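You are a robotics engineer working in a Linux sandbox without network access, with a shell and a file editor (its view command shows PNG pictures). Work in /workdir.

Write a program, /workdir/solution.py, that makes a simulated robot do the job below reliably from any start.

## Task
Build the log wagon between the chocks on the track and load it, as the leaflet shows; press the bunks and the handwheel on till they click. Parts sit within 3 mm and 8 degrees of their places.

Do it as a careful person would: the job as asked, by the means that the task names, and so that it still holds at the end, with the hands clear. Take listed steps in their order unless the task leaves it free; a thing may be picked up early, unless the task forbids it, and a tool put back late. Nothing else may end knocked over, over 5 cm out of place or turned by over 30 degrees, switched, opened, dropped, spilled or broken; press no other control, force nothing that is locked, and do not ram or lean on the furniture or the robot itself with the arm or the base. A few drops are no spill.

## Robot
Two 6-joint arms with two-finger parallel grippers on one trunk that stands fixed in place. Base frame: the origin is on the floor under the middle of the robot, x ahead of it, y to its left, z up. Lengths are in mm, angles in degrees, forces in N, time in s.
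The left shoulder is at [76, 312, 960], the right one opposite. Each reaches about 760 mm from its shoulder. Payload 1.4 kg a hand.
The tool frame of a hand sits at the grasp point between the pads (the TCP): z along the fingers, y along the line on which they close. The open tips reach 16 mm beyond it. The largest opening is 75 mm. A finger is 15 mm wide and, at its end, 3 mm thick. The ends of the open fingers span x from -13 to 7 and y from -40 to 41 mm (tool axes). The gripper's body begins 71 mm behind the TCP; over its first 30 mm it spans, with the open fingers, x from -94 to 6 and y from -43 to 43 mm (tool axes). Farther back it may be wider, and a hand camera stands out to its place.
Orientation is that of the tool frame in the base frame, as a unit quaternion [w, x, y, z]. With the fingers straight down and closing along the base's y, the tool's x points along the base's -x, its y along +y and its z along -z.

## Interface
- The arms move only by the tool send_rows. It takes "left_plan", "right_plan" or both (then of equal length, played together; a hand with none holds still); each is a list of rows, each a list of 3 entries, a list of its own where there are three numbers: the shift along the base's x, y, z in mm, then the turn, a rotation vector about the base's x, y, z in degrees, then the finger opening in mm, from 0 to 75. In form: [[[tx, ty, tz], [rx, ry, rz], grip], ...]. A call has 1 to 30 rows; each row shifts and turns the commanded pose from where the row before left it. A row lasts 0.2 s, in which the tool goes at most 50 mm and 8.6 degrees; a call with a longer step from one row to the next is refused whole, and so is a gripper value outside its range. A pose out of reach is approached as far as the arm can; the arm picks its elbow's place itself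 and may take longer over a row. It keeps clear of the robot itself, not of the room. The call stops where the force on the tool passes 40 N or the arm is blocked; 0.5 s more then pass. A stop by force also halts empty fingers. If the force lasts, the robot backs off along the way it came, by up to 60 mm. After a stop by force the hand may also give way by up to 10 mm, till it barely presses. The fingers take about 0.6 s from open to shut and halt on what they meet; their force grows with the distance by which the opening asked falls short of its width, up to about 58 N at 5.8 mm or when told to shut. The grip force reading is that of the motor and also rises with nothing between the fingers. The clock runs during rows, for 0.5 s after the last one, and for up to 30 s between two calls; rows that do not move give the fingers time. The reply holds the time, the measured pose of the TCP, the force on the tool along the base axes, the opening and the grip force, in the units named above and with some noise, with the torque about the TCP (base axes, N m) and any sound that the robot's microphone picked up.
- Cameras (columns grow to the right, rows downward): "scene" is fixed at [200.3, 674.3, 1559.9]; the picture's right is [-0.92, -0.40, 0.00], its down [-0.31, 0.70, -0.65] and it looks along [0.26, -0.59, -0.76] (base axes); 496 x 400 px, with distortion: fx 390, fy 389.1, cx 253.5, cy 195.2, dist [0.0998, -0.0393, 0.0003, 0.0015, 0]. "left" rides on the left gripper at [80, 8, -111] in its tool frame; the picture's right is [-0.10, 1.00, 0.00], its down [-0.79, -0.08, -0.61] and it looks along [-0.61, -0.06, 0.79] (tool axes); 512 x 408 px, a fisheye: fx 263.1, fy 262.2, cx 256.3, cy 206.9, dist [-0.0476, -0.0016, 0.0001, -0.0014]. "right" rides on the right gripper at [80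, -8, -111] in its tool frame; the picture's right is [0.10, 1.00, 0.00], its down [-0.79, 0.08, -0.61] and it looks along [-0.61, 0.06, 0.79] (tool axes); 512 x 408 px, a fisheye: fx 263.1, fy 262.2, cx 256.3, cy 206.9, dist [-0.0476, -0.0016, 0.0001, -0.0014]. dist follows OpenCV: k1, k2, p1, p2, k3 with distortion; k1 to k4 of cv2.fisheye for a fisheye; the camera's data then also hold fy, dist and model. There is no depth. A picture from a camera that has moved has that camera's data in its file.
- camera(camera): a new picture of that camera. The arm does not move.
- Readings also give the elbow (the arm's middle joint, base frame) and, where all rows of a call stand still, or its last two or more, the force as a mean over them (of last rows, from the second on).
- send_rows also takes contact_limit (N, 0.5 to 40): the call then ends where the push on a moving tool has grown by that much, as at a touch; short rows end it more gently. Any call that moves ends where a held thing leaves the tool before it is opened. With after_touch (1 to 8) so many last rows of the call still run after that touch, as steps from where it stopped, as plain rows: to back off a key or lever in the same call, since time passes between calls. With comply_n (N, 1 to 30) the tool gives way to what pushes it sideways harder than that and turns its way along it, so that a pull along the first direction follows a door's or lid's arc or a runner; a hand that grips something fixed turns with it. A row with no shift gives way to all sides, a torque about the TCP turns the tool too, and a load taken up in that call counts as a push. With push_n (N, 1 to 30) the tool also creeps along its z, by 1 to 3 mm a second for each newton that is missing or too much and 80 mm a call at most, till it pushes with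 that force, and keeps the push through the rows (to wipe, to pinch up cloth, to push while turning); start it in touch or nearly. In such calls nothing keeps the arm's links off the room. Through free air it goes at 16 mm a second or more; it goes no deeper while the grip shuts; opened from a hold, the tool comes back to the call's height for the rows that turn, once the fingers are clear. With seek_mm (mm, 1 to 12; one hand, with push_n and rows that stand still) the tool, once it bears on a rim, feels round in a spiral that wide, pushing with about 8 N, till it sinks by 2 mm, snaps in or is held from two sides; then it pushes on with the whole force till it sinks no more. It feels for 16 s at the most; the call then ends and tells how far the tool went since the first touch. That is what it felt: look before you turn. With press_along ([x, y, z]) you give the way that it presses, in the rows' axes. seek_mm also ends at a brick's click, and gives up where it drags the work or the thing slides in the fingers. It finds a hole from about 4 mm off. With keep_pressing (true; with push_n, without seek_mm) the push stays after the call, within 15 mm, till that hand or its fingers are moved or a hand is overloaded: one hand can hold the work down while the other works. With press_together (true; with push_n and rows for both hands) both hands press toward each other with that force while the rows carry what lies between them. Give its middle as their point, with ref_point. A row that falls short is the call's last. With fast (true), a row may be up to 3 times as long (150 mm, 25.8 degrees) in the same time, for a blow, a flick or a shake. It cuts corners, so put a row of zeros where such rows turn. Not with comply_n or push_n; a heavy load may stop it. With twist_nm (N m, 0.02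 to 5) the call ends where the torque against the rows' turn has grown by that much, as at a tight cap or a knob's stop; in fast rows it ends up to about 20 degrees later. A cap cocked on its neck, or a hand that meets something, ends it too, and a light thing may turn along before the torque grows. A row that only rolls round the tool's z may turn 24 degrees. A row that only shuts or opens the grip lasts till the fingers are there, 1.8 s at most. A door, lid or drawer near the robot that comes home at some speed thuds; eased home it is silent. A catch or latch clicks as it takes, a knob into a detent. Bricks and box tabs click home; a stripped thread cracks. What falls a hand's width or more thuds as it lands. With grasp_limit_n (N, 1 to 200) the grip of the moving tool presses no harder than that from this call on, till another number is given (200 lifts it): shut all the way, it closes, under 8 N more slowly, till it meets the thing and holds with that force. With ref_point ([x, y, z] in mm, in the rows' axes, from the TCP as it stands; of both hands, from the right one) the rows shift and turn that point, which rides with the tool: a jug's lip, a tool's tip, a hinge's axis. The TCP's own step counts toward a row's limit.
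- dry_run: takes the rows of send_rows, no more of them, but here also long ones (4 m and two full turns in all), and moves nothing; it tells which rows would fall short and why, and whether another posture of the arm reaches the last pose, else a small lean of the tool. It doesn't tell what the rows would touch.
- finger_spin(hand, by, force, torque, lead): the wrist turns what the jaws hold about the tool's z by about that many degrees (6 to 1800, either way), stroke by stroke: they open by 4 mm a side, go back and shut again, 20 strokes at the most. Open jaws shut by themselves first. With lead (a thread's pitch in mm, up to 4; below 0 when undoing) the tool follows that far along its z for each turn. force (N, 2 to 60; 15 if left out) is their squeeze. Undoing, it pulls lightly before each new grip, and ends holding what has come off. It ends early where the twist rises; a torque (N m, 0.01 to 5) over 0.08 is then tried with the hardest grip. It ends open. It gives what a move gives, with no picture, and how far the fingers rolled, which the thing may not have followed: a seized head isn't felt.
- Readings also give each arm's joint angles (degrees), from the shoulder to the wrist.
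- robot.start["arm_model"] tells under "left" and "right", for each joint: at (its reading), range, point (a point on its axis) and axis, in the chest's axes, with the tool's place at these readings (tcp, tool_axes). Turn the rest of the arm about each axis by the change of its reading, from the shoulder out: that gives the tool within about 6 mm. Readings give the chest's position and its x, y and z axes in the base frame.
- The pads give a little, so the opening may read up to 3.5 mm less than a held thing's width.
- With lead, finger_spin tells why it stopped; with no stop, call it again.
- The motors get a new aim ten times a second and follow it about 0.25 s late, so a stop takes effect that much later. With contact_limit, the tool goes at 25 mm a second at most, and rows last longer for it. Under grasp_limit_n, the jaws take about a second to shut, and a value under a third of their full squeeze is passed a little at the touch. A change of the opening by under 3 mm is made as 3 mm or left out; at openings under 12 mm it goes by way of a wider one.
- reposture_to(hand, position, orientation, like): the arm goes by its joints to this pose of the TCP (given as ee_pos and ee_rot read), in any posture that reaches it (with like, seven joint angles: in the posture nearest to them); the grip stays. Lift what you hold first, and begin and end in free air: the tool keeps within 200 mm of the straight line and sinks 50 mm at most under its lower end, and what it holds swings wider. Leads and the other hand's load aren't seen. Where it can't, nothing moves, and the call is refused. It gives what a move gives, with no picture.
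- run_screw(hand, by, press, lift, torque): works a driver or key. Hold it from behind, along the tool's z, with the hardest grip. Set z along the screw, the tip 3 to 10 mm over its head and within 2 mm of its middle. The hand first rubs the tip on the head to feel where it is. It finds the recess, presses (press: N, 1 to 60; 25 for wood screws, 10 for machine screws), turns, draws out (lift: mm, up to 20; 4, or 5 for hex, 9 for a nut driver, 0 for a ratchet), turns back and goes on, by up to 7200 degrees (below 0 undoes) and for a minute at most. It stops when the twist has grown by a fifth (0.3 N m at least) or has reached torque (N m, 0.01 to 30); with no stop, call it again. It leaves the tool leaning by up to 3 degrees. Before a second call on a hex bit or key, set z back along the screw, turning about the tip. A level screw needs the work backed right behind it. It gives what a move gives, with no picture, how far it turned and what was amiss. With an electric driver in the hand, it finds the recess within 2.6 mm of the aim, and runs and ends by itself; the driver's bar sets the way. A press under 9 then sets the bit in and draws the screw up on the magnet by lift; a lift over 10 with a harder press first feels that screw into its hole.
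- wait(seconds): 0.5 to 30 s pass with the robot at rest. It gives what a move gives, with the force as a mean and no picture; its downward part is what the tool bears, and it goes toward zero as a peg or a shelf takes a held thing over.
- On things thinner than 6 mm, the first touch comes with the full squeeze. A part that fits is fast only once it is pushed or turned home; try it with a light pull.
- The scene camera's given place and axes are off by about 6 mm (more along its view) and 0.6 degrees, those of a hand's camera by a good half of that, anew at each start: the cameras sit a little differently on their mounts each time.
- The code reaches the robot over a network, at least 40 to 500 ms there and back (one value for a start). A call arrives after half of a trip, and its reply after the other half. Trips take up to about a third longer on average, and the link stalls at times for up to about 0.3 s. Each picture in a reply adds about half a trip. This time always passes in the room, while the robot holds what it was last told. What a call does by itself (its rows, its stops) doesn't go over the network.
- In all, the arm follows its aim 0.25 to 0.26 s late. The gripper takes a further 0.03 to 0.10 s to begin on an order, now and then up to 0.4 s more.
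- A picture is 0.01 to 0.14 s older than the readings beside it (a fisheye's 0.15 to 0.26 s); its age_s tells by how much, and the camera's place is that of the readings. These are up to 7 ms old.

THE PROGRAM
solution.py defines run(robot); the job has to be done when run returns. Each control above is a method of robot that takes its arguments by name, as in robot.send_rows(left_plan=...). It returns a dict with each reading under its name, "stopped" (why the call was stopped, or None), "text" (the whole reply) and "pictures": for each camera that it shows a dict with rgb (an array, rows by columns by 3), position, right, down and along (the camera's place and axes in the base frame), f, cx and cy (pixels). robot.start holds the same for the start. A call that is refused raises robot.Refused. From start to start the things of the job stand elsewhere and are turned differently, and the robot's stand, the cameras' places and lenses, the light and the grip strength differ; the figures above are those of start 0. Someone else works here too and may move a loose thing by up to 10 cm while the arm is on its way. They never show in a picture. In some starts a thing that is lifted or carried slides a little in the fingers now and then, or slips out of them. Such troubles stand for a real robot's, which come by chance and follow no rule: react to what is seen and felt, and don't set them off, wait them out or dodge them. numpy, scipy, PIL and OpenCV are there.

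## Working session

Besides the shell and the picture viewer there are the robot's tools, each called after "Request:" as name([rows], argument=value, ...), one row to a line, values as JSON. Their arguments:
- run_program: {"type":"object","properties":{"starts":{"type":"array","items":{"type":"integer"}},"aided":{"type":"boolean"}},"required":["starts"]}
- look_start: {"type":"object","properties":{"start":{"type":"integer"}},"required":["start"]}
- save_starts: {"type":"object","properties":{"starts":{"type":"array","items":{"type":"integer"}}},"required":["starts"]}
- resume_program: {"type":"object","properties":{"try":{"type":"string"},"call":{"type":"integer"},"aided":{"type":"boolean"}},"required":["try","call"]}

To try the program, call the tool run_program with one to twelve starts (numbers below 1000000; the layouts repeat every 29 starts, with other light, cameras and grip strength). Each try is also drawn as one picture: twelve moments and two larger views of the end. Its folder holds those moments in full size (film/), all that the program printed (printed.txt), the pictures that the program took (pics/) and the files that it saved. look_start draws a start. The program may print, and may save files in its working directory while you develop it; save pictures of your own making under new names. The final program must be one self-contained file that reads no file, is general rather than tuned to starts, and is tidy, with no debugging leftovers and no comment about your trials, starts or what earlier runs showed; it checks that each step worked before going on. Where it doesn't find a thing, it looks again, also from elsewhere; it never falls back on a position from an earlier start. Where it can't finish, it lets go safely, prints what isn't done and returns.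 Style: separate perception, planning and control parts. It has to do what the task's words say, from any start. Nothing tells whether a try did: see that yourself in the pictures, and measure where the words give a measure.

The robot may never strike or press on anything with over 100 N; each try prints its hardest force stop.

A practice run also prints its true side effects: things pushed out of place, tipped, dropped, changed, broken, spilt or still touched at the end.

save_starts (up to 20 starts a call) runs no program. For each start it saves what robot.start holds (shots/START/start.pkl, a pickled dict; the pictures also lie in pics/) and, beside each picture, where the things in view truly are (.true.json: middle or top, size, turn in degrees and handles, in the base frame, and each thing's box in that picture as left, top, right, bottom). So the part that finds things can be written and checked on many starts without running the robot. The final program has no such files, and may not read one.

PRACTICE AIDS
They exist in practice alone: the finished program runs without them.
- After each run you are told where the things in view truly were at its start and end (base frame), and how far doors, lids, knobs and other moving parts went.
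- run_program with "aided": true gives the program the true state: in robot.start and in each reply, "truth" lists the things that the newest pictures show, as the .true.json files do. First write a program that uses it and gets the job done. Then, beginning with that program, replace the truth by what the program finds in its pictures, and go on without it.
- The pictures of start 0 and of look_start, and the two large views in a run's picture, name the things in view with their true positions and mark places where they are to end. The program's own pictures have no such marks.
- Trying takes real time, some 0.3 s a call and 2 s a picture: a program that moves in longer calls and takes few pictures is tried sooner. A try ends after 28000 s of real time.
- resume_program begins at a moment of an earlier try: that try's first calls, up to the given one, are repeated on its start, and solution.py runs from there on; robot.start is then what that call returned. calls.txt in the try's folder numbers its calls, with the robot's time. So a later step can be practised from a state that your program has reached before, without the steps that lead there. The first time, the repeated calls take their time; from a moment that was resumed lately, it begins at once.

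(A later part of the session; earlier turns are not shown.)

Request:
run_program(starts=[283,284,285,286,287,288,289,290,291,292,293,294])

```text
start 283: the program ran to its end; ended at 1738 s after 1046 calls; force stops 0; side effects: none; picture: runs/084_start283/film.png
truly, at the start (base frame, mm): wheelset middle [347.0, -14.0, 764.0], turned 155.0 degrees; wheelset middle [393.0, -112.0, 768.0], turned -92.0 degrees; wagon frame middle [498.0, 467.0, 785.0], turned 4.0 degrees; knuckle coupler middle [539.0, 371.0, 756.0], turned 71.0 degrees; knuckle coupler middle [605.0, 317.0, 748.0], turned -16.0 degrees; stake middle [382.0, 371.0, 783.0], turned -86.0 degrees; stake middle [419.0, 373.0, 783.0], turned -86.0 degrees; stake middle [456.0, 376.0, 783.0], turned -86.0 degrees; stake middle [493.0, 378.0, 783.0], turned -86.0 degrees; log middle [589.0, -134.0, 765.0], turned -92.0 degrees; log middle [533.0, -132.0, 765.0], turned -92.0 degrees; log middle [477.0, -130.0, 765.0], turned -92.0 degrees; log bunk middle [391.0, -166.0, 757.0], turned -92.0 degrees; log bunk middle [362.0, -243.0, 756.0], turned -26.0 degrees; brake handwheel middle [796.0, 385.0, 748.0], turned -2.0 degrees; yellow duster middle [604.0, -362.0, 765.0], its own corners [[588.0, -399.0, 743.0], [480.0, -380.0, 747.0], [562.0, -366.0, 794.0], [722.0, -398.0, 744.0]], 27% lying open
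truly, at the end (base frame, mm): wheelset middle [536.0, 202.0, 784.0], turned -90.0 degrees; wheelset middle [535.0, 98.0, 784.0], turned -90.0 degrees; wagon frame middle [536.0, 150.0, 810.0], turned -90.0 degrees; knuckle coupler middle [536.0, 24.0, 803.0], turned -90.0 degrees; knuckle coupler middle [535.0, 276.0, 803.0], turned 90.0 degrees; stake middle [571.0, 202.0, 850.0], turned -143.0 degrees; stake middle [501.0, 201.0, 850.0], turned -159.0 degrees; stake middle [571.0, 98.0, 850.0], turned -142.0 degrees; stake middle [500.0, 98.0, 850.0], turned 135.0 degrees; log middle [535.0, 150.0, 870.0], turned -90.0 degrees; log middle [519.0, 149.0, 845.0], turned -90.0 degrees; log middle [551.0, 148.0, 845.0], turned -90.0 degrees; log bunk middle [536.0, 98.0, 823.0], turned -90.0 degrees; log bunk middle [536.0, 202.0, 823.0], turned -89.0 degrees; brake handwheel middle [510.0, 52.0, 845.0], turned -113.0 degrees; wagon frame board middle [501.0, 427.0, 752.0], turned -86.0 degrees
The wagon is built and loaded.
calls 1046 cpu 281

start 284: the program ran to its end; ended at 1821 s after 1132 calls; force stops 0; side effects: none; picture: runs/084_start284/film.png
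truly, at the start (base frame, mm): wheelset middle [414.0, -152.0, 760.0], turned 99.0 degrees; wheelset middle [463.0, -261.0, 768.0], turned -90.0 degrees; wagon frame middle [530.0, 302.0, 785.0], turned -1.0 degrees; knuckle coupler middle [525.0, 182.0, 756.0], turned -23.0 degrees; knuckle coupler middle [788.0, 208.0, 748.0], turned 149.0 degrees; stake middle [406.0, 217.0, 783.0], turned -91.0 degrees; stake middle [443.0, 216.0, 783.0], turned -91.0 degrees; stake middle [480.0, 215.0, 783.0], turned -91.0 degrees; stake middle [517.0, 214.0, 783.0], turned -91.0 degrees; log middle [659.0, -275.0, 765.0], turned -90.0 degrees; log middle [603.0, -275.0, 765.0], turned -90.0 degrees; log middle [547.0, -275.0, 765.0], turned -90.0 degrees; log bunk middle [463.0, -315.0, 757.0], turned -90.0 degrees; log bunk middle [488.0, -390.0, 756.0], turned 16.0 degrees; brake handwheel middle [669.0, 206.0, 756.0], turned -97.0 degrees; wheel and log board middle [545.0, -275.0, 748.0], turned -90.0 degrees
truly, at the end (base frame, mm): wheelset middle [584.0, 52.0, 784.0], turned 91.0 degrees; wheelset middle [585.0, -52.0, 784.0], turned -89.0 degrees; wagon frame middle [584.0, 0.0, 810.0], turned -89.0 degrees; knuckle coupler middle [583.0, 126.0, 803.0], turned 91.0 degrees; knuckle coupler middle [585.0, -126.0, 803.0], turned -89.0 degrees; stake middle [621.0, -52.0, 850.0], turned -134.0 degrees; stake middle [549.0, -52.0, 850.0], turned -117.0 degrees; stake middle [548.0, 52.0, 850.0], turned 17.0 degrees; stake middle [620.0, 52.0, 850.0], turned -79.0 degrees; log middle [585.0, 0.0, 869.0], turned -90.0 degrees; log middle [568.0, 0.0, 845.0], turned 90.0 degrees; log middle [601.0, -1.0, 845.0], turned -89.0 degrees; log bunk middle [583.0, 52.0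, 823.0], turned -90.0 degrees; log bunk middle [585.0, -52.0, 823.0], turned 90.0 degrees; brake handwheel middle [559.0, -98.0, 845.0], turned -176.0 degrees; wagon frame board middle [531.0, 261.0, 752.0], turned -91.0 degrees
The wagon is built and loaded.
calls 1132 cpu 251

start 285: the program ran to its end; ended at 2167 s after 1358 calls; force stops 0; side effects: none; picture: runs/084_start285/film.png
truly, at the start (base frame, mm): wheelset middle [417.0, -25.0, 764.0], turned -129.0 degrees; wheelset middle [447.0, -132.0, 768.0], turned -86.0 degrees; wagon frame middle [526.0, 453.0, 785.0], turned 0.0 degrees; knuckle coupler middle [557.0, 365.0, 756.0], turned -90.0 degrees; knuckle coupler middle [776.0, 391.0, 748.0], turned -51.0 degrees; stake middle [403.0, 366.0, 783.0], turned -90.0 degrees; stake middle [440.0, 365.0, 783.0], turned -90.0 degrees; stake middle [477.0, 365.0, 783.0], turned -90.0 degrees; stake middle [514.0, 365.0, 783.0], turned -90.0 degrees; log middle [644.0, -132.0, 765.0], turned -86.0 degrees; log middle [588.0, -136.0, 765.0], turned -86.0 degrees; log middle [532.0, -140.0, 765.0], turned -86.0 degrees; log bunk middle [451.0, -186.0, 757.0], turned -86.0 degrees; log bunk middle [454.0, -234.0, 757.0], turned -86.0 degrees; brake handwheel middle [702.0, 370.0, 748.0], turned -144.0 degrees; wheel and log board middle [530.0, -140.0, 748.0], turned -86.0 degrees
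truly, at the end (base frame, mm): wheelset middle [586.0, 202.0, 784.0], turned -90.0 degrees; wheelset middle [586.0, 98.0, 784.0], turned -90.0 degrees; wagon frame middle [586.0, 150.0, 810.0], turned -90.0 degrees; knuckle coupler middle [586.0, 276.0, 803.0], turned 90.0 degrees; knuckle coupler middle [586.0, 24.0, 803.0], turned -90.0 degrees; stake middle [551.0, 98.0, 850.0], turned 156.0 degrees; stake middle [621.0, 98.0, 850.0], turned -3.0 degrees; stake middle [621.0, 202.0, 850.0], turned -112.0 degrees; stake middle [551.0, 203.0, 850.0], turned -101.0 degrees; log middle [586.0, 151.0, 870.0], turned 90.0 degrees; log middle [570.0, 151.0, 845.0], turned -90.0 degrees; log middle [601.0, 151.0, 845.0], turned -90.0 degrees; log bunk middle [586.0, 98.0, 823.0], turned 90.0 degrees; log bunk middle [586.0, 202.0, 823.0], turned 90.0 degrees; brake handwheel middle [560.0, 52.0, 845.0], turned -133.0 degrees; wagon frame board middle [526.0, 412.0, 752.0], turned -90.0 degrees
The wagon is built and loaded.
calls 1358 cpu 328

start 286: the program ran to its end; ended at 2303 s after 1324 calls; force stops 0; side effects: none; picture: runs/084_start286/film.png
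truly, at the start (base frame, mm): wheelset middle [383.0, -74.0, 768.0], turned 99.0 degrees; wheelset middle [375.0, -123.0, 768.0], turned 79.0 degrees; wagon frame middle [495.0, 405.0, 785.0], turned 0.0 degrees; knuckle coupler middle [527.0, 318.0, 756.0], turned -90.0 degrees; knuckle coupler middle [667.0, 395.0, 748.0], turned -156.0 degrees; stake middle [373.0, 317.0, 783.0], turned -90.0 degrees; stake middle [410.0, 317.0, 783.0], turned -90.0 degrees; stake middle [447.0, 317.0, 783.0], turned -90.0 degrees; stake middle [484.0, 317.0, 783.0], turned -90.0 degrees; log middle [590.0, -209.0, 765.0], turned -99.0 degrees; log middle [535.0, -200.0, 765.0], turned -99.0 degrees; log middle [479.0, -191.0, 765.0], turned -99.0 degrees; log bunk middle [390.0, -218.0, 757.0], turned -99.0 degrees; log bunk middle [398.0, -291.0, 757.0], turned -35.0 degrees; brake handwheel middle [574.0, 268.0, 748.0], turned 108.0 degrees; wagon frame board middle [495.0, 365.0, 752.0], turned -90.0 degrees
truly, at the end (base frame, mm): wheelset middle [535.0, 152.0, 784.0], turned 90.0 degrees; wheelset middle [534.0, 48.0, 784.0], turned 90.0 degrees; wagon frame middle [534.0, 100.0, 810.0], turned -90.0 degrees; knuckle coupler middle [534.0, 225.0, 803.0], turned 90.0 degrees; knuckle coupler middle [533.0, -26.0, 803.0], turned -90.0 degrees; stake middle [497.0, 47.0, 850.0], turned -160.0 degrees; stake middle [571.0, 151.0, 850.0], turned -152.0 degrees; stake middle [569.0, 47.0, 850.0], turned -165.0 degrees; stake middle [497.0, 152.0, 850.0], turned -74.0 degrees; log middle [550.0, 99.0, 845.0], turned -91.0 degrees; log middle [533.0, 99.0, 869.0], turned -91.0 degrees; log middle [516.0, 99.0, 845.0], turned -90.0 degrees; log bunk middle [534.0, 48.0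, 823.0], turned -90.0 degrees; log bunk middle [534.0, 152.0, 823.0], turned 90.0 degrees; brake handwheel middle [507.0, 2.0, 845.0], turned 59.0 degrees; wagon frame board middle [499.0, 364.0, 752.0], turned -90.0 degrees
The wagon is built and loaded.
calls 1324 cpu 436

start 287: the program ran to its end; ended at 2176 s after 1377 calls; force stops 0; side effects: none; picture: runs/084_start287/film.png
truly, at the start (base frame, mm): wheelset middle [289.0, -186.0, 768.0], turned -127.0 degrees; wheelset middle [313.0, -261.0, 768.0], turned -90.0 degrees; wagon frame middle [386.0, 319.0, 785.0], turned 2.0 degrees; knuckle coupler middle [420.0, 233.0, 756.0], turned -88.0 degrees; knuckle coupler middle [539.0, 226.0, 754.0], turned -22.0 degrees; stake middle [266.0, 227.0, 783.0], turned -88.0 degrees; stake middle [303.0, 228.0, 783.0], turned -88.0 degrees; stake middle [340.0, 230.0, 783.0], turned -88.0 degrees; stake middle [377.0, 231.0, 783.0], turned -88.0 degrees; log middle [509.0, -275.0, 765.0], turned -90.0 degrees; log middle [453.0, -275.0, 765.0], turned -90.0 degrees; log middle [397.0, -275.0, 765.0], turned -90.0 degrees; log bunk middle [329.0, -379.0, 757.0], turned -4.0 degrees; log bunk middle [239.0, -386.0, 751.0], turned -173.0 degrees; brake handwheel middle [592.0, 203.0, 748.0], turned -94.0 degrees; chocked track middle [435.0, 0.0, 758.0], turned -90.0 degrees
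truly, at the end (base frame, mm): wheelset middle [436.0, -52.0, 784.0], turned -90.0 degrees; wheelset middle [436.0, 52.0, 784.0], turned -90.0 degrees; wagon frame middle [435.0, -1.0, 810.0], turned -90.0 degrees; knuckle coupler middle [434.0, -126.0, 803.0], turned -90.0 degrees; stake middle [470.0, -53.0, 850.0], turned -45.0 degrees; stake middle [470.0, 51.0, 850.0], turned -75.0 degrees; stake middle [398.0, 52.0, 850.0], turned -140.0 degrees; stake middle [398.0, -52.0, 850.0], turned -64.0 degrees; log middle [434.0, -1.0, 869.0], turned -90.0 degrees; log middle [417.0, 0.0, 845.0], turned 90.0 degrees; log middle [451.0, -2.0, 845.0], turned -90.0 degrees; log bunk middle [435.0, 51.0, 823.0], turned 89.0 degrees; log bunk middle [435.0, -53.0, 823.0], turned -90.0 degrees; brake handwheel middle [409.0, -99.0, 845.0], turned -113.0 degrees; wheel and log board middle [395.0, -275.0, 748.0], turned -90.0 degrees; yellow duster middle [504.0, -513.0, 765.0], its own corners [[488.0, -549.0, 743.0], [380.0, -530.0, 747.0], [462.0, -517.0, 794.0], [622.0, -549.0, 744.0]], 27% lying open
The wagon is built and loaded.
calls 1377 cpu 361

start 288: the program ran to its end; ended at 1402 s after 949 calls; force stops 0; side effects: none; picture: runs/084_start288/film.png
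truly, at the start (base frame, mm): wheelset middle [310.0, -61.0, 768.0], turned -17.0 degrees; wheelset middle [346.0, -133.0, 768.0], turned -88.0 degrees; wagon frame middle [441.0, 445.0, 785.0], turned 1.0 degrees; knuckle coupler middle [475.0, 358.0, 756.0], turned -89.0 degrees; knuckle coupler middle [697.0, 388.0, 748.0], turned -93.0 degrees; stake middle [321.0, 354.0, 783.0], turned -89.0 degrees; stake middle [358.0, 355.0, 783.0], turned -89.0 degrees; stake middle [395.0, 356.0, 783.0], turned -89.0 degrees; stake middle [432.0, 357.0, 783.0], turned -89.0 degrees; log middle [542.0, -140.0, 765.0], turned -88.0 degrees; log middle [486.0, -142.0, 765.0], turned -88.0 degrees; log middle [430.0, -144.0, 765.0], turned -88.0 degrees; log bunk middle [348.0, -187.0, 757.0], turned -88.0 degrees; log bunk middle [349.0, -235.0, 757.0], turned -88.0 degrees; brake handwheel middle [598.0, 472.0, 748.0], turned -108.0 degrees; wagon frame board middle [442.0, 405.0, 752.0], turned -89.0 degrees
truly, at the end (base frame, mm): wheelset middle [485.0, 202.0, 784.0], turned 91.0 degrees; wheelset middle [486.0, 98.0, 784.0], turned -89.0 degrees; wagon frame middle [486.0, 150.0, 810.0], turned -89.0 degrees; knuckle coupler middle [487.0, 24.0, 803.0], turned -89.0 degrees; stake middle [522.0, 98.0, 850.0], turned -92.0 degrees; stake middle [521.0, 202.0, 850.0], turned 147.0 degrees; stake middle [450.0, 201.0, 850.0], turned -135.0 degrees; stake middle [450.0, 98.0, 850.0], turned 42.0 degrees; log middle [469.0, 149.0, 845.0], turned -90.0 degrees; log middle [486.0, 150.0, 869.0], turned -90.0 degrees; log middle [503.0, 151.0, 845.0], turned -90.0 degrees; log bunk middle [487.0, 98.0, 823.0], turned -89.0 degrees; log bunk middle [485.0, 202.0, 823.0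], turned -90.0 degrees; brake handwheel middle [461.0, 52.0, 845.0], turned 163.0 degrees; wagon frame board middle [442.0, 405.0, 752.0], turned -89.0 degrees; yellow duster middle [554.0, -362.0, 765.0], its own corners [[538.0, -399.0, 743.0], [430.0, -380.0, 747.0], [512.0, -366.0, 794.0], [672.0, -398.0, 744.0]], 27% lying open
The wagon is built and loaded.
calls 949 cpu 209

start 289: the program ran to its end; ended at 1793 s after 983 calls; force stops 0; side effects: none; picture: runs/084_start289/film.png
truly, at the start (base frame, mm): wheelset middle [273.0, -214.0, 768.0], turned 117.0 degrees; wheelset middle [312.0, -296.0, 768.0], turned -88.0 degrees; wagon frame middle [385.0, 296.0, 785.0], turned 3.0 degrees; knuckle coupler middle [422.0, 211.0, 756.0], turned -87.0 degrees; knuckle coupler middle [687.0, 250.0, 748.0], turned -25.0 degrees; stake middle [268.0, 202.0, 783.0], turned -87.0 degrees; stake middle [305.0, 204.0, 783.0], turned -87.0 degrees; stake middle [342.0, 206.0, 783.0], turned -87.0 degrees; stake middle [379.0, 208.0, 783.0], turned -87.0 degrees; log middle [508.0, -304.0, 765.0], turned -88.0 degrees; log middle [452.0, -306.0, 765.0], turned -88.0 degrees; log middle [396.0, -307.0, 765.0], turned -88.0 degrees; log bunk middle [314.0, -350.0, 757.0], turned -88.0 degrees; log bunk middle [225.0, -327.0, 751.0], turned 13.0 degrees; brake handwheel middle [528.0, 198.0, 756.0], turned -88.0 degrees; wheel and log board middle [394.0, -307.0, 748.0], turned -88.0 degrees
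truly, at the end (base frame, mm): wheelset middle [435.0, -52.0, 784.0], turned 90.0 degrees; wheelset middle [435.0, 52.0, 784.0], turned -90.0 degrees; wagon frame middle [435.0, 0.0, 810.0], turned -90.0 degrees; knuckle coupler middle [434.0, -126.0, 803.0], turned -90.0 degrees; stake middle [400.0, 52.0, 850.0], turned -112.0 degrees; stake middle [470.0, 52.0, 850.0], turned -149.0 degrees; stake middle [470.0, -52.0, 850.0], turned -163.0 degrees; stake middle [399.0, -52.0, 850.0], turned -110.0 degrees; log middle [419.0, -1.0, 845.0], turned -91.0 degrees; log middle [449.0, -1.0, 845.0], turned 89.0 degrees; log middle [434.0, 1.0, 871.0], turned 89.0 degrees; log bunk middle [435.0, 52.0, 823.0], turned -90.0 degrees; log bunk middle [435.0, -52.0, 823.0], turned 89.0 degrees; brake handwheel middle [408.0, -98.0, 845.0], turned -70.0 degrees; wheel and log board middle [394.0, -307.0, 748.0], turned -88.0 degrees; yellow duster middle [504.0, -513.0, 765.0], its own corners [[488.0, -549.0, 743.0], [380.0, -530.0, 747.0], [462.0, -517.0, 794.0], [622.0, -549.0, 744.0]], 27% lying open
The wagon is built and loaded.
calls 983 cpu 250

start 290: the program ran to its end; ended at 1601 s after 1031 calls; force stops 0; side effects: none; picture: runs/084_start290/film.png
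truly, at the start (base frame, mm): wheelset middle [405.0, -98.0, 764.0], turned -116.0 degrees; wheelset middle [468.0, -175.0, 768.0], turned -89.0 degrees; wagon frame middle [511.0, 403.0, 785.0], turned 5.0 degrees; knuckle coupler middle [551.0, 319.0, 756.0], turned -85.0 degrees; knuckle coupler middle [700.0, 369.0, 748.0], turned 62.0 degrees; stake middle [398.0, 304.0, 783.0], turned -85.0 degrees; stake middle [435.0, 308.0, 783.0], turned -85.0 degrees; stake middle [471.0, 311.0, 783.0], turned -85.0 degrees; stake middle [508.0, 315.0, 783.0], turned -85.0 degrees; log middle [664.0, -186.0, 765.0], turned -89.0 degrees; log middle [608.0, -187.0, 765.0], turned -89.0 degrees; log middle [552.0, -188.0, 765.0], turned -89.0 degrees; log bunk middle [469.0, -229.0, 757.0], turned -89.0 degrees; log bunk middle [432.0, -272.0, 757.0], turned -93.0 degrees; brake handwheel middle [751.0, 351.0, 748.0], turned -46.0 degrees; wagon frame board middle [515.0, 363.0, 752.0], turned -85.0 degrees
truly, at the end (base frame, mm): wheelset middle [586.0, 152.0, 784.0], turned -90.0 degrees; wheelset middle [586.0, 48.0, 784.0], turned -90.0 degrees; wagon frame middle [585.0, 100.0, 810.0], turned -90.0 degrees; knuckle coupler middle [585.0, 226.0, 803.0], turned 90.0 degrees; knuckle coupler middle [586.0, -26.0, 803.0], turned -89.0 degrees; stake middle [550.0, 152.0, 850.0], turned -57.0 degrees; stake middle [620.0, 152.0, 850.0], turned 5.0 degrees; stake middle [621.0, 48.0, 850.0], turned -134.0 degrees; stake middle [551.0, 49.0, 850.0], turned -170.0 degrees; log middle [586.0, 101.0, 870.0], turned 90.0 degrees; log middle [571.0, 100.0, 845.0], turned -89.0 degrees; log middle [601.0, 101.0, 845.0], turned 90.0 degrees; log bunk middle [586.0, 48.0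, 823.0], turned -91.0 degrees; log bunk middle [585.0, 152.0, 823.0], turned 90.0 degrees; brake handwheel middle [560.0, 2.0, 845.0], turned -130.0 degrees; wagon frame board middle [515.0, 363.0, 752.0], turned -85.0 degrees
The wagon is built and loaded.
calls 1031 cpu 223

start 291: the program ran to its end; ended at 1534 s after 878 calls; force stops 0; side effects: none; picture: runs/084_start291/film.png
truly, at the start (base frame, mm): wheelset middle [320.0, -99.0, 760.0], turned -94.0 degrees; wheelset middle [311.0, -201.0, 768.0], turned -7.0 degrees; wagon frame middle [425.0, 349.0, 785.0], turned 5.0 degrees; knuckle coupler middle [465.0, 265.0, 756.0], turned -85.0 degrees; knuckle coupler middle [636.0, 279.0, 748.0], turned 166.0 degrees; stake middle [312.0, 250.0, 783.0], turned -85.0 degrees; stake middle [349.0, 254.0, 783.0], turned -85.0 degrees; stake middle [385.0, 257.0, 783.0], turned -85.0 degrees; stake middle [422.0, 260.0, 783.0], turned -85.0 degrees; log middle [559.0, -225.0, 765.0], turned -90.0 degrees; log middle [503.0, -225.0, 765.0], turned -90.0 degrees; log middle [447.0, -225.0, 765.0], turned -90.0 degrees; log bunk middle [387.0, -347.0, 752.0], turned 88.0 degrees; log bunk middle [438.0, -119.0, 757.0], turned -99.0 degrees; brake handwheel middle [601.0, 327.0, 748.0], turned -93.0 degrees; chocked track middle [485.0, 50.0, 758.0], turned -90.0 degrees
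truly, at the end (base frame, mm): wheelset middle [486.0, -2.0, 784.0], turned -90.0 degrees; wagon frame middle [486.0, 49.0, 810.0], turned -90.0 degrees; knuckle coupler middle [487.0, -76.0, 803.0], turned -90.0 degrees; stake middle [521.0, -2.0, 850.0], turned -168.0 degrees; stake middle [451.0, -3.0, 850.0], turned 119.0 degrees; stake middle [451.0, 101.0, 850.0], turned -89.0 degrees; stake middle [521.0, 102.0, 850.0], turned -71.0 degrees; log middle [486.0, 47.0, 870.0], turned -90.0 degrees; log middle [501.0, 48.0, 845.0], turned -90.0 degrees; log middle [470.0, 50.0, 845.0], turned 90.0 degrees; log bunk middle [487.0, -3.0, 823.0], turned 90.0 degrees; log bunk middle [486.0, 101.0, 823.0], turned -89.0 degrees; brake handwheel middle [461.0, -49.0, 845.0], turned -84.0 degrees; wagon frame board middle [430.0, 309.0, 752.0], turned -85.0 degrees; yellow duster middle [554.0, -463.0, 765.0], its own corners [[538.0, -499.0, 743.0], [430.0, -480.0, 747.0], [512.0, -467.0, 794.0], [672.0, -499.0, 744.0]], 27% lying open; wheel and log board middle [445.0, -225.0, 748.0], turned -90.0 degrees
The wagon is built and loaded.
calls 878 cpu 221

start 292: the program ran to its end; ended at 1631 s after 1096 calls; force stops 0; side effects: none; picture: runs/084_start292/film.png
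truly, at the start (base frame, mm): wheelset middle [270.0, 10.0, 764.0], turned 43.0 degrees; wheelset middle [299.0, -103.0, 768.0], turned -91.0 degrees; wagon frame middle [373.0, 457.0, 785.0], turned -2.0 degrees; knuckle coupler middle [402.0, 369.0, 756.0], turned -92.0 degrees; knuckle coupler middle [489.0, 348.0, 756.0], turned 30.0 degrees; stake middle [248.0, 374.0, 783.0], turned -92.0 degrees; stake middle [285.0, 372.0, 783.0], turned -92.0 degrees; stake middle [322.0, 371.0, 783.0], turned -92.0 degrees; stake middle [359.0, 370.0, 783.0], turned -92.0 degrees; log middle [495.0, -119.0, 765.0], turned -91.0 degrees; log middle [439.0, -119.0, 765.0], turned -91.0 degrees; log middle [383.0, -118.0, 765.0], turned -91.0 degrees; log bunk middle [299.0, -157.0, 757.0], turned -91.0 degrees; log bunk middle [278.0, -216.0, 757.0], turned -97.0 degrees; brake handwheel middle [687.0, 370.0, 748.0], turned 74.0 degrees; wheel and log board middle [381.0, -118.0, 748.0], turned -91.0 degrees
truly, at the end (base frame, mm): wheelset middle [434.0, 202.0, 784.0], turned 91.0 degrees; wheelset middle [436.0, 98.0, 784.0], turned -89.0 degrees; wagon frame middle [434.0, 150.0, 810.0], turned -89.0 degrees; knuckle coupler middle [436.0, 24.0, 803.0], turned -89.0 degrees; knuckle coupler middle [432.0, 276.0, 803.0], turned 91.0 degrees; stake middle [398.0, 201.0, 850.0], turned -101.0 degrees; stake middle [399.0, 98.0, 850.0], turned 166.0 degrees; stake middle [469.0, 202.0, 850.0], turned 63.0 degrees; stake middle [469.0, 98.0, 850.0], turned 94.0 degrees; log middle [433.0, 150.0, 870.0], turned -89.0 degrees; log middle [417.0, 150.0, 845.0], turned -89.0 degrees; log middle [448.0, 150.0, 845.0], turned -89.0 degrees; log bunk middle [435.0, 98.0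, 823.0], turned -90.0 degrees; log bunk middle [433.0, 202.0, 823.0], turned -90.0 degrees; brake handwheel middle [409.0, 52.0, 845.0], turned 76.0 degrees; wagon frame board middle [372.0, 417.0, 752.0], turned -92.0 degrees
The wagon is built and loaded.
calls 1096 cpu 238

start 293: the program ran to its end; ended at 1845 s after 1169 calls; force stops 0; side effects: none; picture: runs/084_start293/film.png
truly, at the start (base frame, mm): wheelset middle [393.0, -135.0, 764.0], turned 67.0 degrees; wheelset middle [462.0, -210.0, 768.0], turned -88.0 degrees; wagon frame middle [526.0, 367.0, 785.0], turned -2.0 degrees; knuckle coupler middle [573.0, 291.0, 756.0], turned 164.0 degrees; knuckle coupler middle [786.0, 347.0, 748.0], turned 69.0 degrees; stake middle [401.0, 285.0, 783.0], turned -92.0 degrees; stake middle [438.0, 283.0, 783.0], turned -92.0 degrees; stake middle [475.0, 282.0, 783.0], turned -92.0 degrees; stake middle [512.0, 280.0, 783.0], turned -92.0 degrees; log middle [658.0, -217.0, 765.0], turned -88.0 degrees; log middle [604.0, -289.0, 765.0], turned 90.0 degrees; log middle [546.0, -221.0, 765.0], turned -88.0 degrees; log bunk middle [464.0, -264.0, 757.0], turned -88.0 degrees; log bunk middle [431.0, -349.0, 755.0], turned 168.0 degrees; brake handwheel middle [700.0, 243.0, 748.0], turned -175.0 degrees; chocked track middle [585.0, 50.0, 758.0], turned -90.0 degrees
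truly, at the end (base frame, mm): wheelset middle [586.0, 102.0, 784.0], turned 90.0 degrees; wheelset middle [586.0, -2.0, 784.0], turned -90.0 degrees; wagon frame middle [586.0, 50.0, 810.0], turned -90.0 degrees; knuckle coupler middle [587.0, 175.0, 803.0], turned 90.0 degrees; knuckle coupler middle [586.0, -76.0, 803.0], turned -90.0 degrees; stake middle [549.0, 102.0, 850.0], turned 43.0 degrees; stake middle [623.0, 101.0, 850.0], turned -172.0 degrees; stake middle [622.0, -3.0, 850.0], turned 161.0 degrees; stake middle [550.0, -2.0, 850.0], turned -121.0 degrees; log middle [586.0, 49.0, 869.0], turned -90.0 degrees; log middle [569.0, 49.0, 845.0], turned 90.0 degrees; log middle [603.0, 49.0, 845.0], turned -90.0 degrees; log bunk middle [586.0, -2.0, 823.0], turned -91.0 degrees; log bunk middle [586.0, 102.0, 823.0], turned 90.0 degrees; brake handwheel middle [560.0, -48.0, 845.0], turned 136.0 degrees; wagon frame board middle [525.0, 327.0, 752.0], turned -92.0 degrees
The wagon is built and loaded.
calls 1169 cpu 247

start 294: the program ran to its end; ended at 1721 s after 868 calls; force stops 0; side effects: none; picture: runs/084_start294/film.png
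truly, at the start (base frame, mm): wheelset middle [292.0, -56.0, 764.0], turned 33.0 degrees; wheelset middle [310.0, -160.0, 768.0], turned -88.0 degrees; wagon frame middle [401.0, 402.0, 785.0], turned -5.0 degrees; knuckle coupler middle [426.0, 312.0, 756.0], turned -95.0 degrees; knuckle coupler middle [490.0, 286.0, 756.0], turned -42.0 degrees; stake middle [272.0, 325.0, 783.0], turned -95.0 degrees; stake middle [309.0, 321.0, 783.0], turned -95.0 degrees; stake middle [346.0, 318.0, 783.0], turned -95.0 degrees; stake middle [383.0, 315.0, 783.0], turned -95.0 degrees; log middle [506.0, -169.0, 765.0], turned -88.0 degrees; log middle [450.0, -170.0, 765.0], turned -88.0 degrees; log middle [394.0, -172.0, 765.0], turned -88.0 degrees; log bunk middle [272.0, -230.0, 757.0], turned 98.0 degrees; log bunk middle [313.0, -292.0, 755.0], turned 78.0 degrees; brake handwheel middle [627.0, 332.0, 748.0], turned -155.0 degrees; chocked track middle [435.0, 100.0, 758.0], turned -90.0 degrees
truly, at the end (base frame, mm): wheelset middle [434.0, 152.0, 784.0], turned 90.0 degrees; wheelset middle [435.0, 48.0, 784.0], turned -90.0 degrees; wagon frame middle [434.0, 100.0, 810.0], turned -90.0 degrees; knuckle coupler middle [434.0, -26.0, 803.0], turned -90.0 degrees; knuckle coupler middle [433.0, 225.0, 803.0], turned 90.0 degrees; stake middle [398.0, 151.0, 850.0], turned -179.0 degrees; stake middle [398.0, 47.0, 850.0], turned 158.0 degrees; stake middle [469.0, 152.0, 850.0], turned 178.0 degrees; stake middle [469.0, 48.0, 850.0], turned -69.0 degrees; log middle [417.0, 100.0, 845.0], turned -90.0 degrees; log middle [449.0, 98.0, 845.0], turned -91.0 degrees; log middle [433.0, 99.0, 870.0], turned -90.0 degrees; log bunk middle [434.0, 152.0,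 823.0], turned 91.0 degrees; log bunk middle [434.0, 48.0, 823.0], turned 90.0 degrees; brake handwheel middle [408.0, 2.0, 845.0], turned 176.0 degrees; wagon frame board middle [398.0, 362.0, 752.0], turned -95.0 degrees
The wagon is built and loaded.
calls 868 cpu 221
```

```bash
cd /workdir; for s in $(seq 283 294); do echo "== $s"; grep -h "PRINT" runs/084_start$s/log*.txt 2>/dev/null | cut -c1-130 | head -12; done; ls runs/084_start291 | head; cat dev/lg.sh
```

```text
== 283
[1046 281s] PRINT The wagon is built and loaded.
[1046 281s] PRINT calls 1046 cpu 281
== 284
[471 127s] PRINT left bunk: the bunk is not where it was
[1132 251s] PRINT The wagon is built and loaded.
[1132 251s] PRINT calls 1132 cpu 251
== 285
[628 161s] PRINT left bunk: the frame is not where it was
[1167 259s] PRINT far log: the left arm was stopped: stopped in row 7 (left hand): the held thing left the tool; the commanded pos
[1358 328s] PRINT The wagon is built and loaded.
[1358 328s] PRINT calls 1358 cpu 328
== 286
[299 97s] PRINT right coupler: the coupler is not where it was
[598 248s] PRINT handwheel: no handwheel was found that a hand can take
[638 303s] PRINT handwheel: the left arm does not reach there
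[639 303s] PRINT handwheel: the handwheel can't be put in with this grip
[833 344s] PRINT far stake of the right bunk: the frame is not where it was
[1082 383s] PRINT far log: the log is not where it was
[1268 424s] PRINT last look: the stake is not where it was
[1293 430s] PRINT last look: the stake is not where it was
[1324 436s] PRINT The wagon is built and loaded.
[1324 436s] PRINT calls 1324 cpu 436
== 287
[211 79s] PRINT left coupler: the coupler is not where it was
[676 167s] PRINT far stake of the left bunk: the frame is not where it was
[738 180s] PRINT far stake of the left bunk: the frame is not where it was
[1248 316s] PRINT far log: the log is not where it was
[1350 354s] PRINT last look: the stake is not where it was
[1377 361s] PRINT The wagon is built and loaded.
[1377 361s] PRINT calls 1377 cpu 361
== 288
[949 209s] PRINT The wagon is built and loaded.
[949 209s] PRINT calls 949 cpu 209
== 289
[276 91s] PRINT right coupler: the coupler is not where it was
[464 136s] PRINT right bunk: the left arm was stopped: out of reach
[467 138s] PRINT right bunk: the left arm was stopped: out of reach
[470 142s] PRINT right bunk: the left arm was stopped: out of reach
[983 250s] PRINT The wagon is built and loaded.
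[983 250s] PRINT calls 983 cpu 250
== 290
[1031 223s] PRINT The wagon is built and loaded.
[1031 223s] PRINT calls 1031 cpu 223
== 291
[878 221s] PRINT The wagon is built and loaded.
[878 221s] PRINT calls 878 cpu 221
== 292
[124 49s] PRINT right wheelset: the right arm was stopped: stopped in row 5 (right hand): the held thing left the tool; the comman
[342 94s] PRINT left bunk: the right arm was stopped: stopped in row 6 (right hand): the held thing left the tool; the commanded p
[1096 238s] PRINT The wagon is built and loaded.
[1096 238s] PRINT calls 1096 cpu 238
== 293
[1141 240s] PRINT last look: the stake is not where it was
[1169 247s] PRINT The wagon is built and loaded.
[1169 247s] PRINT calls 1169 cpu 247
== 294
[868 221s] PRINT The wagon is built and loaded.
[868 221s] PRINT calls 868 cpu 221
calls.txt
cp_0058.pkl
cp_0103.pkl
cp_0146.pkl
cp_0196.pkl
cp_0242.pkl
cp_0268.pkl
cp_0314.pkl
cp_0368.pkl
cp_0414.pkl
#!/bin/bash
# lg.sh RUN FROM TO [all]
if [ -z "$4" ]; then F='look \|own moved\|refine\|glide\|checkpoint\|withdraw'; else F='checkpoint\|withdraw'; fi
awk -F'[][ ]' -v a=$2 -v b=$3 '$2>=a && $2<=b' /workdir/runs/$1/log.txt | grep -v "$F" | sed -E 's/(left|right) joints allow a turn about the tool.s z of: \[[^]]*\]//; s/; the commanded pose is now the measured one//; s/ +/ /g; s/^\[([0-9]+) [0-9]+s\]/\1/' | cut -c1-${W:-170}
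```

```bash
cd /workdir && W=170 dev/lg.sh 084_start291 840 878 a | grep -v "look \|glide" | cut -c1-170 | tail -50; cat src/70_job.py
```

```text
844 align [ 0.39 0.04 11.12] 0.7
852 log 0.60/150 0.71/139 own moved [ 0.03 -0.12 -0.1 -0.01 -0.03 -0. ] at [485.49 48.8 875.9 ]
852 frame 0.51/14 0.66/121 own moved [-0.11 -0.05 -0.09 -0.06 0.1 -0.02] at [485.15 48.77 773.63]
852 lower 6.5 [0.23 0.35 6.57] 0.7 [1.5 1.2 1.1]
860 log 0.59/148 0.61/139 own moved [ 0.03 0.04 0.01 -0.01 0.1 0.02] at [484.79 48.58 870.77]
860 frame 0.47/15 0.62/122 own moved [-0.08 0.11 -0.06 -0.04 -0. 0.02] at [485.24 48.85 773.57]
860 lower 2 [ 0.53 -0.51 1.5 ] 0.5 [1.9 1.1 1.2]
862 let_go [ 0.5 0.1 -2.2]
864 log 0.65/156 0.56/157 own moved [ 0.12 0.26 -1.27 0. -0.06 -0.13] at [484.96 48.31 869.48]
864 log 0.75/31 0.71/127 own moved [-0.86 0.12 0.05 0. 0.04 -0.08] at [500.64 48.23 843.63]
864 log 0.60/78 0.75/127 own moved [-0.99 0.09 0.04 -0. 0.05 -0.03] at [469.22 50.58 844.14]
864 frame 0.70/31 0.62/124 own moved [ 0.1 -0.19 -0.03 -0.06 0.03 -0.1 ] at [485.05 48.75 773.55]
864 run RESULT top log [ 0.64 -0.25 0.23] 0.5
870 frame 0.58/290 0.66/157 own moved [-0.77 -0.46 0.72 -0.01 -0.19 -0.16] at [484.52 49.44 774.27]
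870 stake 0.49/62 0.70/62 own moved [ 0.77 -0.23 -0.06 -0.16 0.13 -0. ] at [449.51 100.84 818.88]
870 stake 0.66/50 0.64/37 own moved [-0.07 0.64 -0.1 -0.23 -0.02 0. ] at [520.43 102.12 819.53]
870 coupler 0.52/137 0.49/6 own moved [-0.85 -0.07 -0.22 0.11 -0.22 1.17] at [484.89 175.21 795.15]
870 log 0.73/96 0.76/79 own moved [ 0.66 -0.29 -0.06 0. 0.17 0.02] at [499.83 48.46 844.29]
870 log 0.76/112 0.67/72 own moved [ 1.55 -0.2 -0.32 -0. -0.32 -0.19] at [468.5 50. 844.54]
870 log 0.63/140 0.61/159 own moved [ 2. 0.13 -0.13 -0. -0.4 0.16] at [484.57 47.34 870.08]
876 frame 0.57/12 0.77/154 own moved [-0.76 0.44 0.06 0.07 0.4 0.34] at [484.93 50.21 774.34]
876 stake 0.69/54 0.76/59 own moved [ 0.2 0.11 -0.21 0.09 0.21 0. ] at [520.29 -2.1 818.77]
876 stake 0.67/54 0.76/54 own moved [-0.03 -0.35 -0.4 0.23 0.04 0.01] at [449.9 -2.91 818.89]
876 coupler 0.00/0 0.67/51 own moved [ 0.01 -0. -0. -0.03 0.1 0.1 ] at [485.32 -74.9 796.46]
876 handwheel 0.46/119 0.62/142 own moved [-0.09 0.25 -0.34 0.1 -0.12 0.01] at [459.54 -48.97 838.64]
876 log 0.69/22 0.72/125 own moved [-0.08 0.19 0.18 -0. -0.09 -0.47] at [500.35 48.91 844.55]
876 log 0.48/18 0.71/98 own moved [-0.6 0.13 -0.23 -0. 0.28 -0.34] at [468.94 50.78 844.36]
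876 log 0.45/49 0.73/140 own moved [-0.79 -0.19 0.09 0. 0.22 -0.36] at [484.68 48.22 870.22]
876 review None
878 PRINT The wagon is built and loaded.
878 PRINT calls 878 cpu 221
# ======================================================================================================
# Control: the job
# ======================================================================================================

FITTINGS = {BUNK: Pressing, LOG: Laying}


class Job(Searcher):
    """Fills the wagon's places one after the other, and makes good what goes wrong on the way."""

    def __init__(self, robot):
        super().__init__(robot)
        self.places, self.efforts, self.tried = [], collections.Counter(), []
        self.bound_for, self.rack, self.reviewed = None, None, False

    def build(self):
        self.survey()
        self.places = wagon_places(self.scene.of(TRACK)[0])
        self.fill()

    def fill(self):
        while max(self.efforts.values(), default=0) < 16:
            place = self.next_place()
            self.efforts[place] += 1
            try:
                if self.link.popped:
                    self.find_unsnapped()
                elif self.doubts():
                    self.clear_doubts()
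                elif place:
                    self.reviewed = False
                    self.work_on(place)
                elif self.reviewed:
                    return
                else:
                    self.review()
            except Trouble as trouble:
                print(f"{place.name if place else 'last look'}: {trouble}")
                self.break_off()

    def break_off(self):
        for hand in self.hands:
            with contextlib.suppress(Trouble):
                self.withdraw(hand)

    def finish(self):
        """Leaves the hands empty and clear of the wagon."""
        self.break_off()
        for hand, get_rid in itertools.product(self.hands, (self.put_away, self.leave)):
            with contextlib.suppress(Trouble):
                if hand.held:
                    get_rid(hand)
        for hand in self.hands:
            with contextlib.suppress(Trouble):
                self.park(hand)

    def holder(self, thing):
        return next((hand for hand in self.hands if hand.held is thing), None)

    def in_place(self, thing):
        return any(place.part is thing and place.filled for place in self.places)

    def loose(self, kind):
        return [thing for thing in self.scene.of(kind) if not self.in_place(thing)]

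    def next_place(self):
        """The first place that lacks its part. A part that has come to lie in an empty place counts as put in."""
        for place in self.places:
            for part in self.loose(place.kind) if place.below.part and not place.filled else ():
                if place.holds(part) and not self.holder(part):
                    place.take_in(part)
        return next((place for place in self.places if not place.done), None)

    def doubts(self):
        """The things that were not where they had been, or seem to have left their places.

        While a hand is full, only those of the wagon count."""
        busy = any(hand.held for hand in self.hands)
        return [thing for thing in self.scene.things if not self.holder(thing)
                and (thing.doubted and not busy or thing.carrier and (thing.doubted or not self.in_place(thing)))]

    def clear_doubts(self):
        for thing in self.doubts():
            place = next((place for place in self.places if place.part is thing), None)
            found = thing.pose if place and place.clicked else self.search(thing.kind, thing)
            thing.doubted, thing.inspected, thing.lost = False, True, found is None
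            if found is not None:
                thing.pose = thing.kind.nearest(found, thing.pose)
                if place and place.below.kind is TRACK and not place.filled:
                    self.scene.take_along(place)
                if place and thing.kind is FRAME and thing.carrier:
                    self.scene.roll_along(place)
            if not self.in_place(thing):
                thing.mount_on(None)

    def find_unsnapped(self):
        """After a pop, the snapped part that stands highest is the one that has come off."""
        self.link.popped, heights = False, {}
        for place in (place for place in self.places if place.clicked):
            found = self.inspect(place.part)
            if found is not None:
                place.part.pose = place.kind.nearest(found, place.part.pose)
            heights[place] = np.inf if found is None else place.miss(place.part)[0][2]
        if heights:
            place = max(heights, key=heights.get)
            place.clicked, place.tries, place.part.doubted = False, 0, heights[place] == np.inf

    def blockers(self, place):
        """What lies in a place or over it, the topmost first: all but the parts up to it and what rides on such a part."""
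        fine = [other.part for other in self.places[:self.places.index(place) + 1] if other.filled]
        things = [thing for thing in self.scene.things if thing.kind not in LANDMARKS and thing not in fine
                  and thing.carrier not in self.scene.of(place.kind)]
        return sorted(filter(place.blocked_by, things), key=lambda thing: -thing.centre[2])

    def plan_clearing(self, parts):
        """A part to set down on the mat, and how: by one of its own grips, or else pinched as it lies."""
        arms = [hand.arm for hand in self.hands]
        for rough, part in itertools.product((False, True), parts):
            transfer = Route(arms, part, as_it_lies(part) if rough else part.kind, None, self.scene, self.tried).nearer()
            if transfer:
                return part, transfer
        return None

    def plan_unloading(self, place):
        """How to take off the last of the later parts beside a place, where they leave the fingers no room."""
        middle = apply(place.over(), [place.kind.centre])
        later = [other.part for other in self.places[self.places.index(place) + 1:]
                 if other.filled and not other.clicked and other.part.solids.distance(middle)[0] < 60]
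        clearing = self.plan_clearing(later[-1:])
        if clearing is None:
            raise Trouble("no hand has room to put it in")
        return clearing

    def plan(self, place, parts):
        """Which of the parts to move next for a place, and how."""
        arms = [hand.arm for hand in self.hands]
        routes = [Route(arms, part, part.kind, place.over(), self.scene, self.tried) for part in parts]
        if not any(route.can_put() for route in routes):
            return self.plan_unloading(place)
        best, limit = None, np.inf
        for route in routes:
            transfer = route.direct(limit)
            if transfer:
                best, limit = (route.part, transfer), transfer.cost
        limit -= DETOUR
        for route in routes:
            transfer = route.staged(limit)
            if transfer:
                best, limit = (route.part, transfer), transfer.cost - 2
        return best or self.plan_clearing(parts)

    def work_on(self, place):
        """Takes one step towards filling a place."""
        hand = next((hand for hand in self.hands if hand.held), None)
        bound_for, self.bound_for = self.bound_for, None
        if hand and bound_for and bound_for in (place, self.rack):
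            return self.fit(hand, bound_for)
        if hand:
            part = hand.held
            self.put_away(hand)
            part.doubted = True
            return
        parts, blockers = self.loose(place.kind), self.blockers(place)
        if len(blockers) == 1 and blockers[0] in parts and not place.filled:
            parts = blockers
        elif clearing := self.plan_clearing(blockers[:1]):
            return self.carry_out(place, *clearing)
        if place.filled:
            return Snapping(self, place).run()
        if plan := parts and self.plan(place, parts):
            return self.carry_out(place, *plan)
        for part in parts:
            part.doubted = not part.inspected
        if not self.doubts() and not self.rake_nearer(parts):
            self.find_another(place)

    def find_another(self, place):
        found = self.search(place.kind)
        if found is None:
            self.efforts[place] += 5
            raise Trouble(f"no {place.kind.name} was found that a hand can take")
        self.scene.things.append(Thing(place.kind, found))

    def rake_nearer(self, parts):
        """Borrows a stake to rake in a part that no hand can grasp where it lies; tells whether it could."""
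        for part, hand in itertools.product(parts, self.hands):
            plan = plan_raking(hand.arm, part, [stake for stake in self.loose(STAKE) if stake is not part], self.scene)
            if plan:
                stake, hold = plan
                self.rack = next((hole for board in self.scene.of(FRAME_BOARD) for hole in rack_places(board)
                                  if hole.holds(stake)), None)
                self.park(self.other(hand))
                self.take(hand, stake, hold)
                self.bound_for = self.rack
                self.rake(hand, part)
                return True
        return False

    def carry_out(self, place, part, transfer):
        hand = self.left if transfer.arm is self.left.arm else self.right
        self.park(self.other(hand))
        self.tried.append(transfer.take.tool)
        self.take(hand, part, transfer.take)
        self.tried[-1] = transfer.put.tool
        if transfer.stage:
            self.set_down(hand, transfer.stage)
            part.doubted |= transfer.take.grip.rough
        else:
            self.bound_for = place
            self.fit(hand, place)
        if transfer.stage or place.filled:
            self.tried.pop()

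    def fit(self, hand, place):
        self.park(self.other(hand))
        FITTINGS.get(place.kind, Fitting)(self, hand, place).run()

    def review(self):
        """Looks over both ends of the wagon, to see whether all is still in its place."""
        frame = self.scene.of(FRAME)[0]
        for side in SIDES:
            point = apply(frame.pose, (75 * side, 0, 65))
            for hand in self.hands:
                self.park(hand)
            eyes = [hand for hand in self.hands if self.face(hand, point, 200, 42, range(-40, 41, 20))]
            parts = [part for part in self.scene.of(COUPLER, HANDWHEEL, STAKE, LOG)
                     if np.linalg.norm(part.centre - point) < 90 and not part.lost]
            if eyes:
                self.see(eyes, {part: LAID if part.kind is LOG else SEATED for part in [frame, *parts]})
        self.reviewed = True


def run(robot):
    job = Job(robot)
    try:
        job.build()
    except Exception as error:
        print("The work broke off:", error)
    job.finish()
    undone = [place.name for place in job.places if not place.done or place.part.lost]
    if job.places and not undone:
        print("The wagon is built and loaded.")
    else:
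        print("Not done:", ", ".join(undone) or "the whole wagon")
```

```bash
cd /workdir && for a in "084_start285 612 640" "084_start286 815 845" "084_start287 655 690" "084_start287 720 750"; do echo "=== $a"; W=150 dev/lg.sh $a a | grep -v "look " | grep -v "^[0-9]* bunk 0\.[6-9]" | cut -c1-150 | tail -22; done
```

```text
=== 084_start285 612 640
618 glide left left 2.0 off [ 1.72 -0.48] F [ 1.3 -0.3 9.7] 7 calls
620 bunk 0.55/88 0.64/112 own moved [-0.14 -0.15 -0.32 -0.17 -0.22 0.43] at [605.27 200.29 823.89]
620 frame 0.68/658 0.80/303 own moved [ 0.05 0.51 -0.14 0.03 -0.23 -0.33] at [604.29 150.22 774.42]
620 lower 4 [2.1 1.04 8.64] 1.0 [ 1.3 -0.3 9.7]
621 >> send_rows {'push_n': 10, 'press_along': [0, 0, -1], 'seek_mm': 3} None / the left tool went since the first touch: [0.1, 0.1, 0.5]
622 feel_in left [ 0.5 -1.5 3.5] [597.55 201.5 843.29]
624 frame 0.70/655 0.77/314 own moved [-0.3 -0.08 0.18 0.22 0.06 0.46] at [604.21 150.45 774.65]
626 FORCE left 10 [-0.2 0.5 10.2] learn True 8 held bunk lag 17.2
628 frame MISSING 0.25/636 0.19/327 own moved [0. 0. 0. 0. 0. 0.] at [604.22 150.28 774.72]
628 PRINT left bunk: the frame is not where it was
637 search [602.85 150.02 774.53]
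=== 084_start286 815 845
817 glide left left -0.1 off [-0.14 0.08] F [0.3 0.1 1.2] 8 calls
819 stake 0.69/43 0.77/37 own moved [-0.09 0.06 -0.02 -0.17 -0.09 0.13] at [590.86 52.13 825.66]
819 frame 0.74/335 0.73/342 own moved [-0.2 0.28 0.05 0.26 0.02 -0.06] at [556.08 104.09 773.97]
819 lower 5.5 [-0.18 0.03 5.82] 0.4 [0.3 0.1 1.2]
827 glide left left -1.1 off [ 3.48 -0.36] F [ 2.2 -0.4 4.8] 8 calls
829 stake 0.65/39 0.82/33 own moved [-0.18 0.04 0.35 -0.03 -0.33 0.01] at [594.77 51.74 820.42]
829 frame 0.71/339 0.73/351 own moved [ 0.15 0.74 1.5 -3.34 0.11 0.03] at [556.87 103.93 775.45]
829 lower 2 [-0.09 0.53 1.67] 4.7 [ 2.2 -0.4 4.8]
831 let_go [ 0. -0.2 -2.3]
833 stake 0.65/70 0.82/52 own moved [-0.45 -6.41 0.17 -0.6 0.09 0.02] at [588.47 52.21 820.99]
833 frame MISSING 0.11/324 0.23/347 own moved [0. 0. 0. 0. 0. 0.] at [556.95 103.93 775.44]
833 bunk MISSING 0.13/122 0.35/103 own moved [ 0. 0. 0. -0. 0. 0.] at [559.01 51.68 816.77]
833 PRINT far stake of the right bunk: the frame is not where it was
=== 084_start287 655 690
655 stake 0.54/59 0.55/68 own moved [-2.54 0.09 1.55 -0.29 -3.11 -0.14] at [486.92 38.26 844.36]
655 frame 0.75/478 0.75/511 own moved [ 0.12 -0.11 -0.44 -0.28 -0.28 0.05] at [456.97 -13.48 774.31]
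658 stake 0.51/61 0.55/56 own moved [-0.12 -0.21 0.21 0.35 -0.13 0.01] at [491.16 39.79 834.35]
658 frame 0.74/478 0.74/512 own moved [-0.04 -0.03 0.02 -0.03 -0.04 0.04] at [456.8 -13.48 774.39]
660 glide left left -0.6 off [0.19 0.59] F [-3.7 2.7 -0.4] 2 calls
663 glide left left -0.0 off [ 0.11 -0.29] F [0.2 0.8 1. ] 3 calls
663 align [ 0.29 0.12 10.48] 0.5
668 glide left left -0.7 off [-0.72 0.33] F [ 1. -1.5 1.5] 5 calls
670 stake 0.51/51 0.56/47 own moved [ 0.09 -0.04 -0.04 0.04 0.09 -0. ] at [492. 38.21 825.08]
670 frame 0.74/462 0.75/511 own moved [-0.17 0.15 -0.15 0.1 -0. -0.05] at [456.83 -13.3 774.28]
670 lower 5.5 [0.25 0.07 5.84] 0.6 [ 1. -1.5 1.5]
674 glide left left 1.3 off [ 3.88 -0.15] F [ 4.9 -3.4 4.3] 4 calls
676 stake 0.54/49 0.50/47 own moved [0.17 0. 0.21 0. 0.15 0. ] at [497.31 38.71 822.81]
676 frame MISSING 0.31/437 0.31/506 own moved [0. 0. 0. 0. 0. 0.] at [456.73 -13.31 774.34]
676 PRINT far stake of the left bunk: the frame is not where it was
676 CLIP left [0. 0. 0. 2.6 0. 0. ]
686 search [455.85 -13.1 774.34]
687 CLIP left [0. 0. 0. 2.1 0. 0. ]
=== 084_start287 720 750
721 glide left left -0.3 off [-0.18 0.02] F [ 1.1 -0.9 1.6] 3 calls
726 glide left left -0.8 off [0.08 0.1 ] F [ 0. -0.3 0.7] 5 calls
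726 align [-0.11 0.08 9.7 ] 0.4
731 glide left left -0.6 off [-0.32 -0.01] F [-0.1 -0.6 0.9] 5 calls
733 stake 0.47/50 0.52/57 own moved [ 0.35 -0.13 0.05 0.06 0.34 -0.02] at [491.57 37.79 825.6 ]
733 frame 0.76/456 0.72/495 own moved [-0.16 0.13 -0.07 0.08 0.05 -0.01] at [455.28 -13.21 774.37]
733 lower 5.5 [0.41 0.68 6.16] 0.5 [-0.1 -0.6 0.9]
736 glide left left 1.7 off [5.17 0.23] F [ 4.5 -3.8 4.7] 3 calls
738 stake 0.56/48 0.57/55 own moved [ 0.24 0.03 -0.09 0.02 0.26 0.02] at [497.16 38.65 823.01]
738 frame MISSING 0.29/430 0.24/504 own moved [0. 0. 0. 0. 0. 0.] at [455.25 -13.22 774.42]
738 PRINT far stake of the left bunk: the frame is not where it was
738 CLIP left [0. 0. 0. 0.3 0. 0. ]
747 search [456.21 -13.35 774.39]
```

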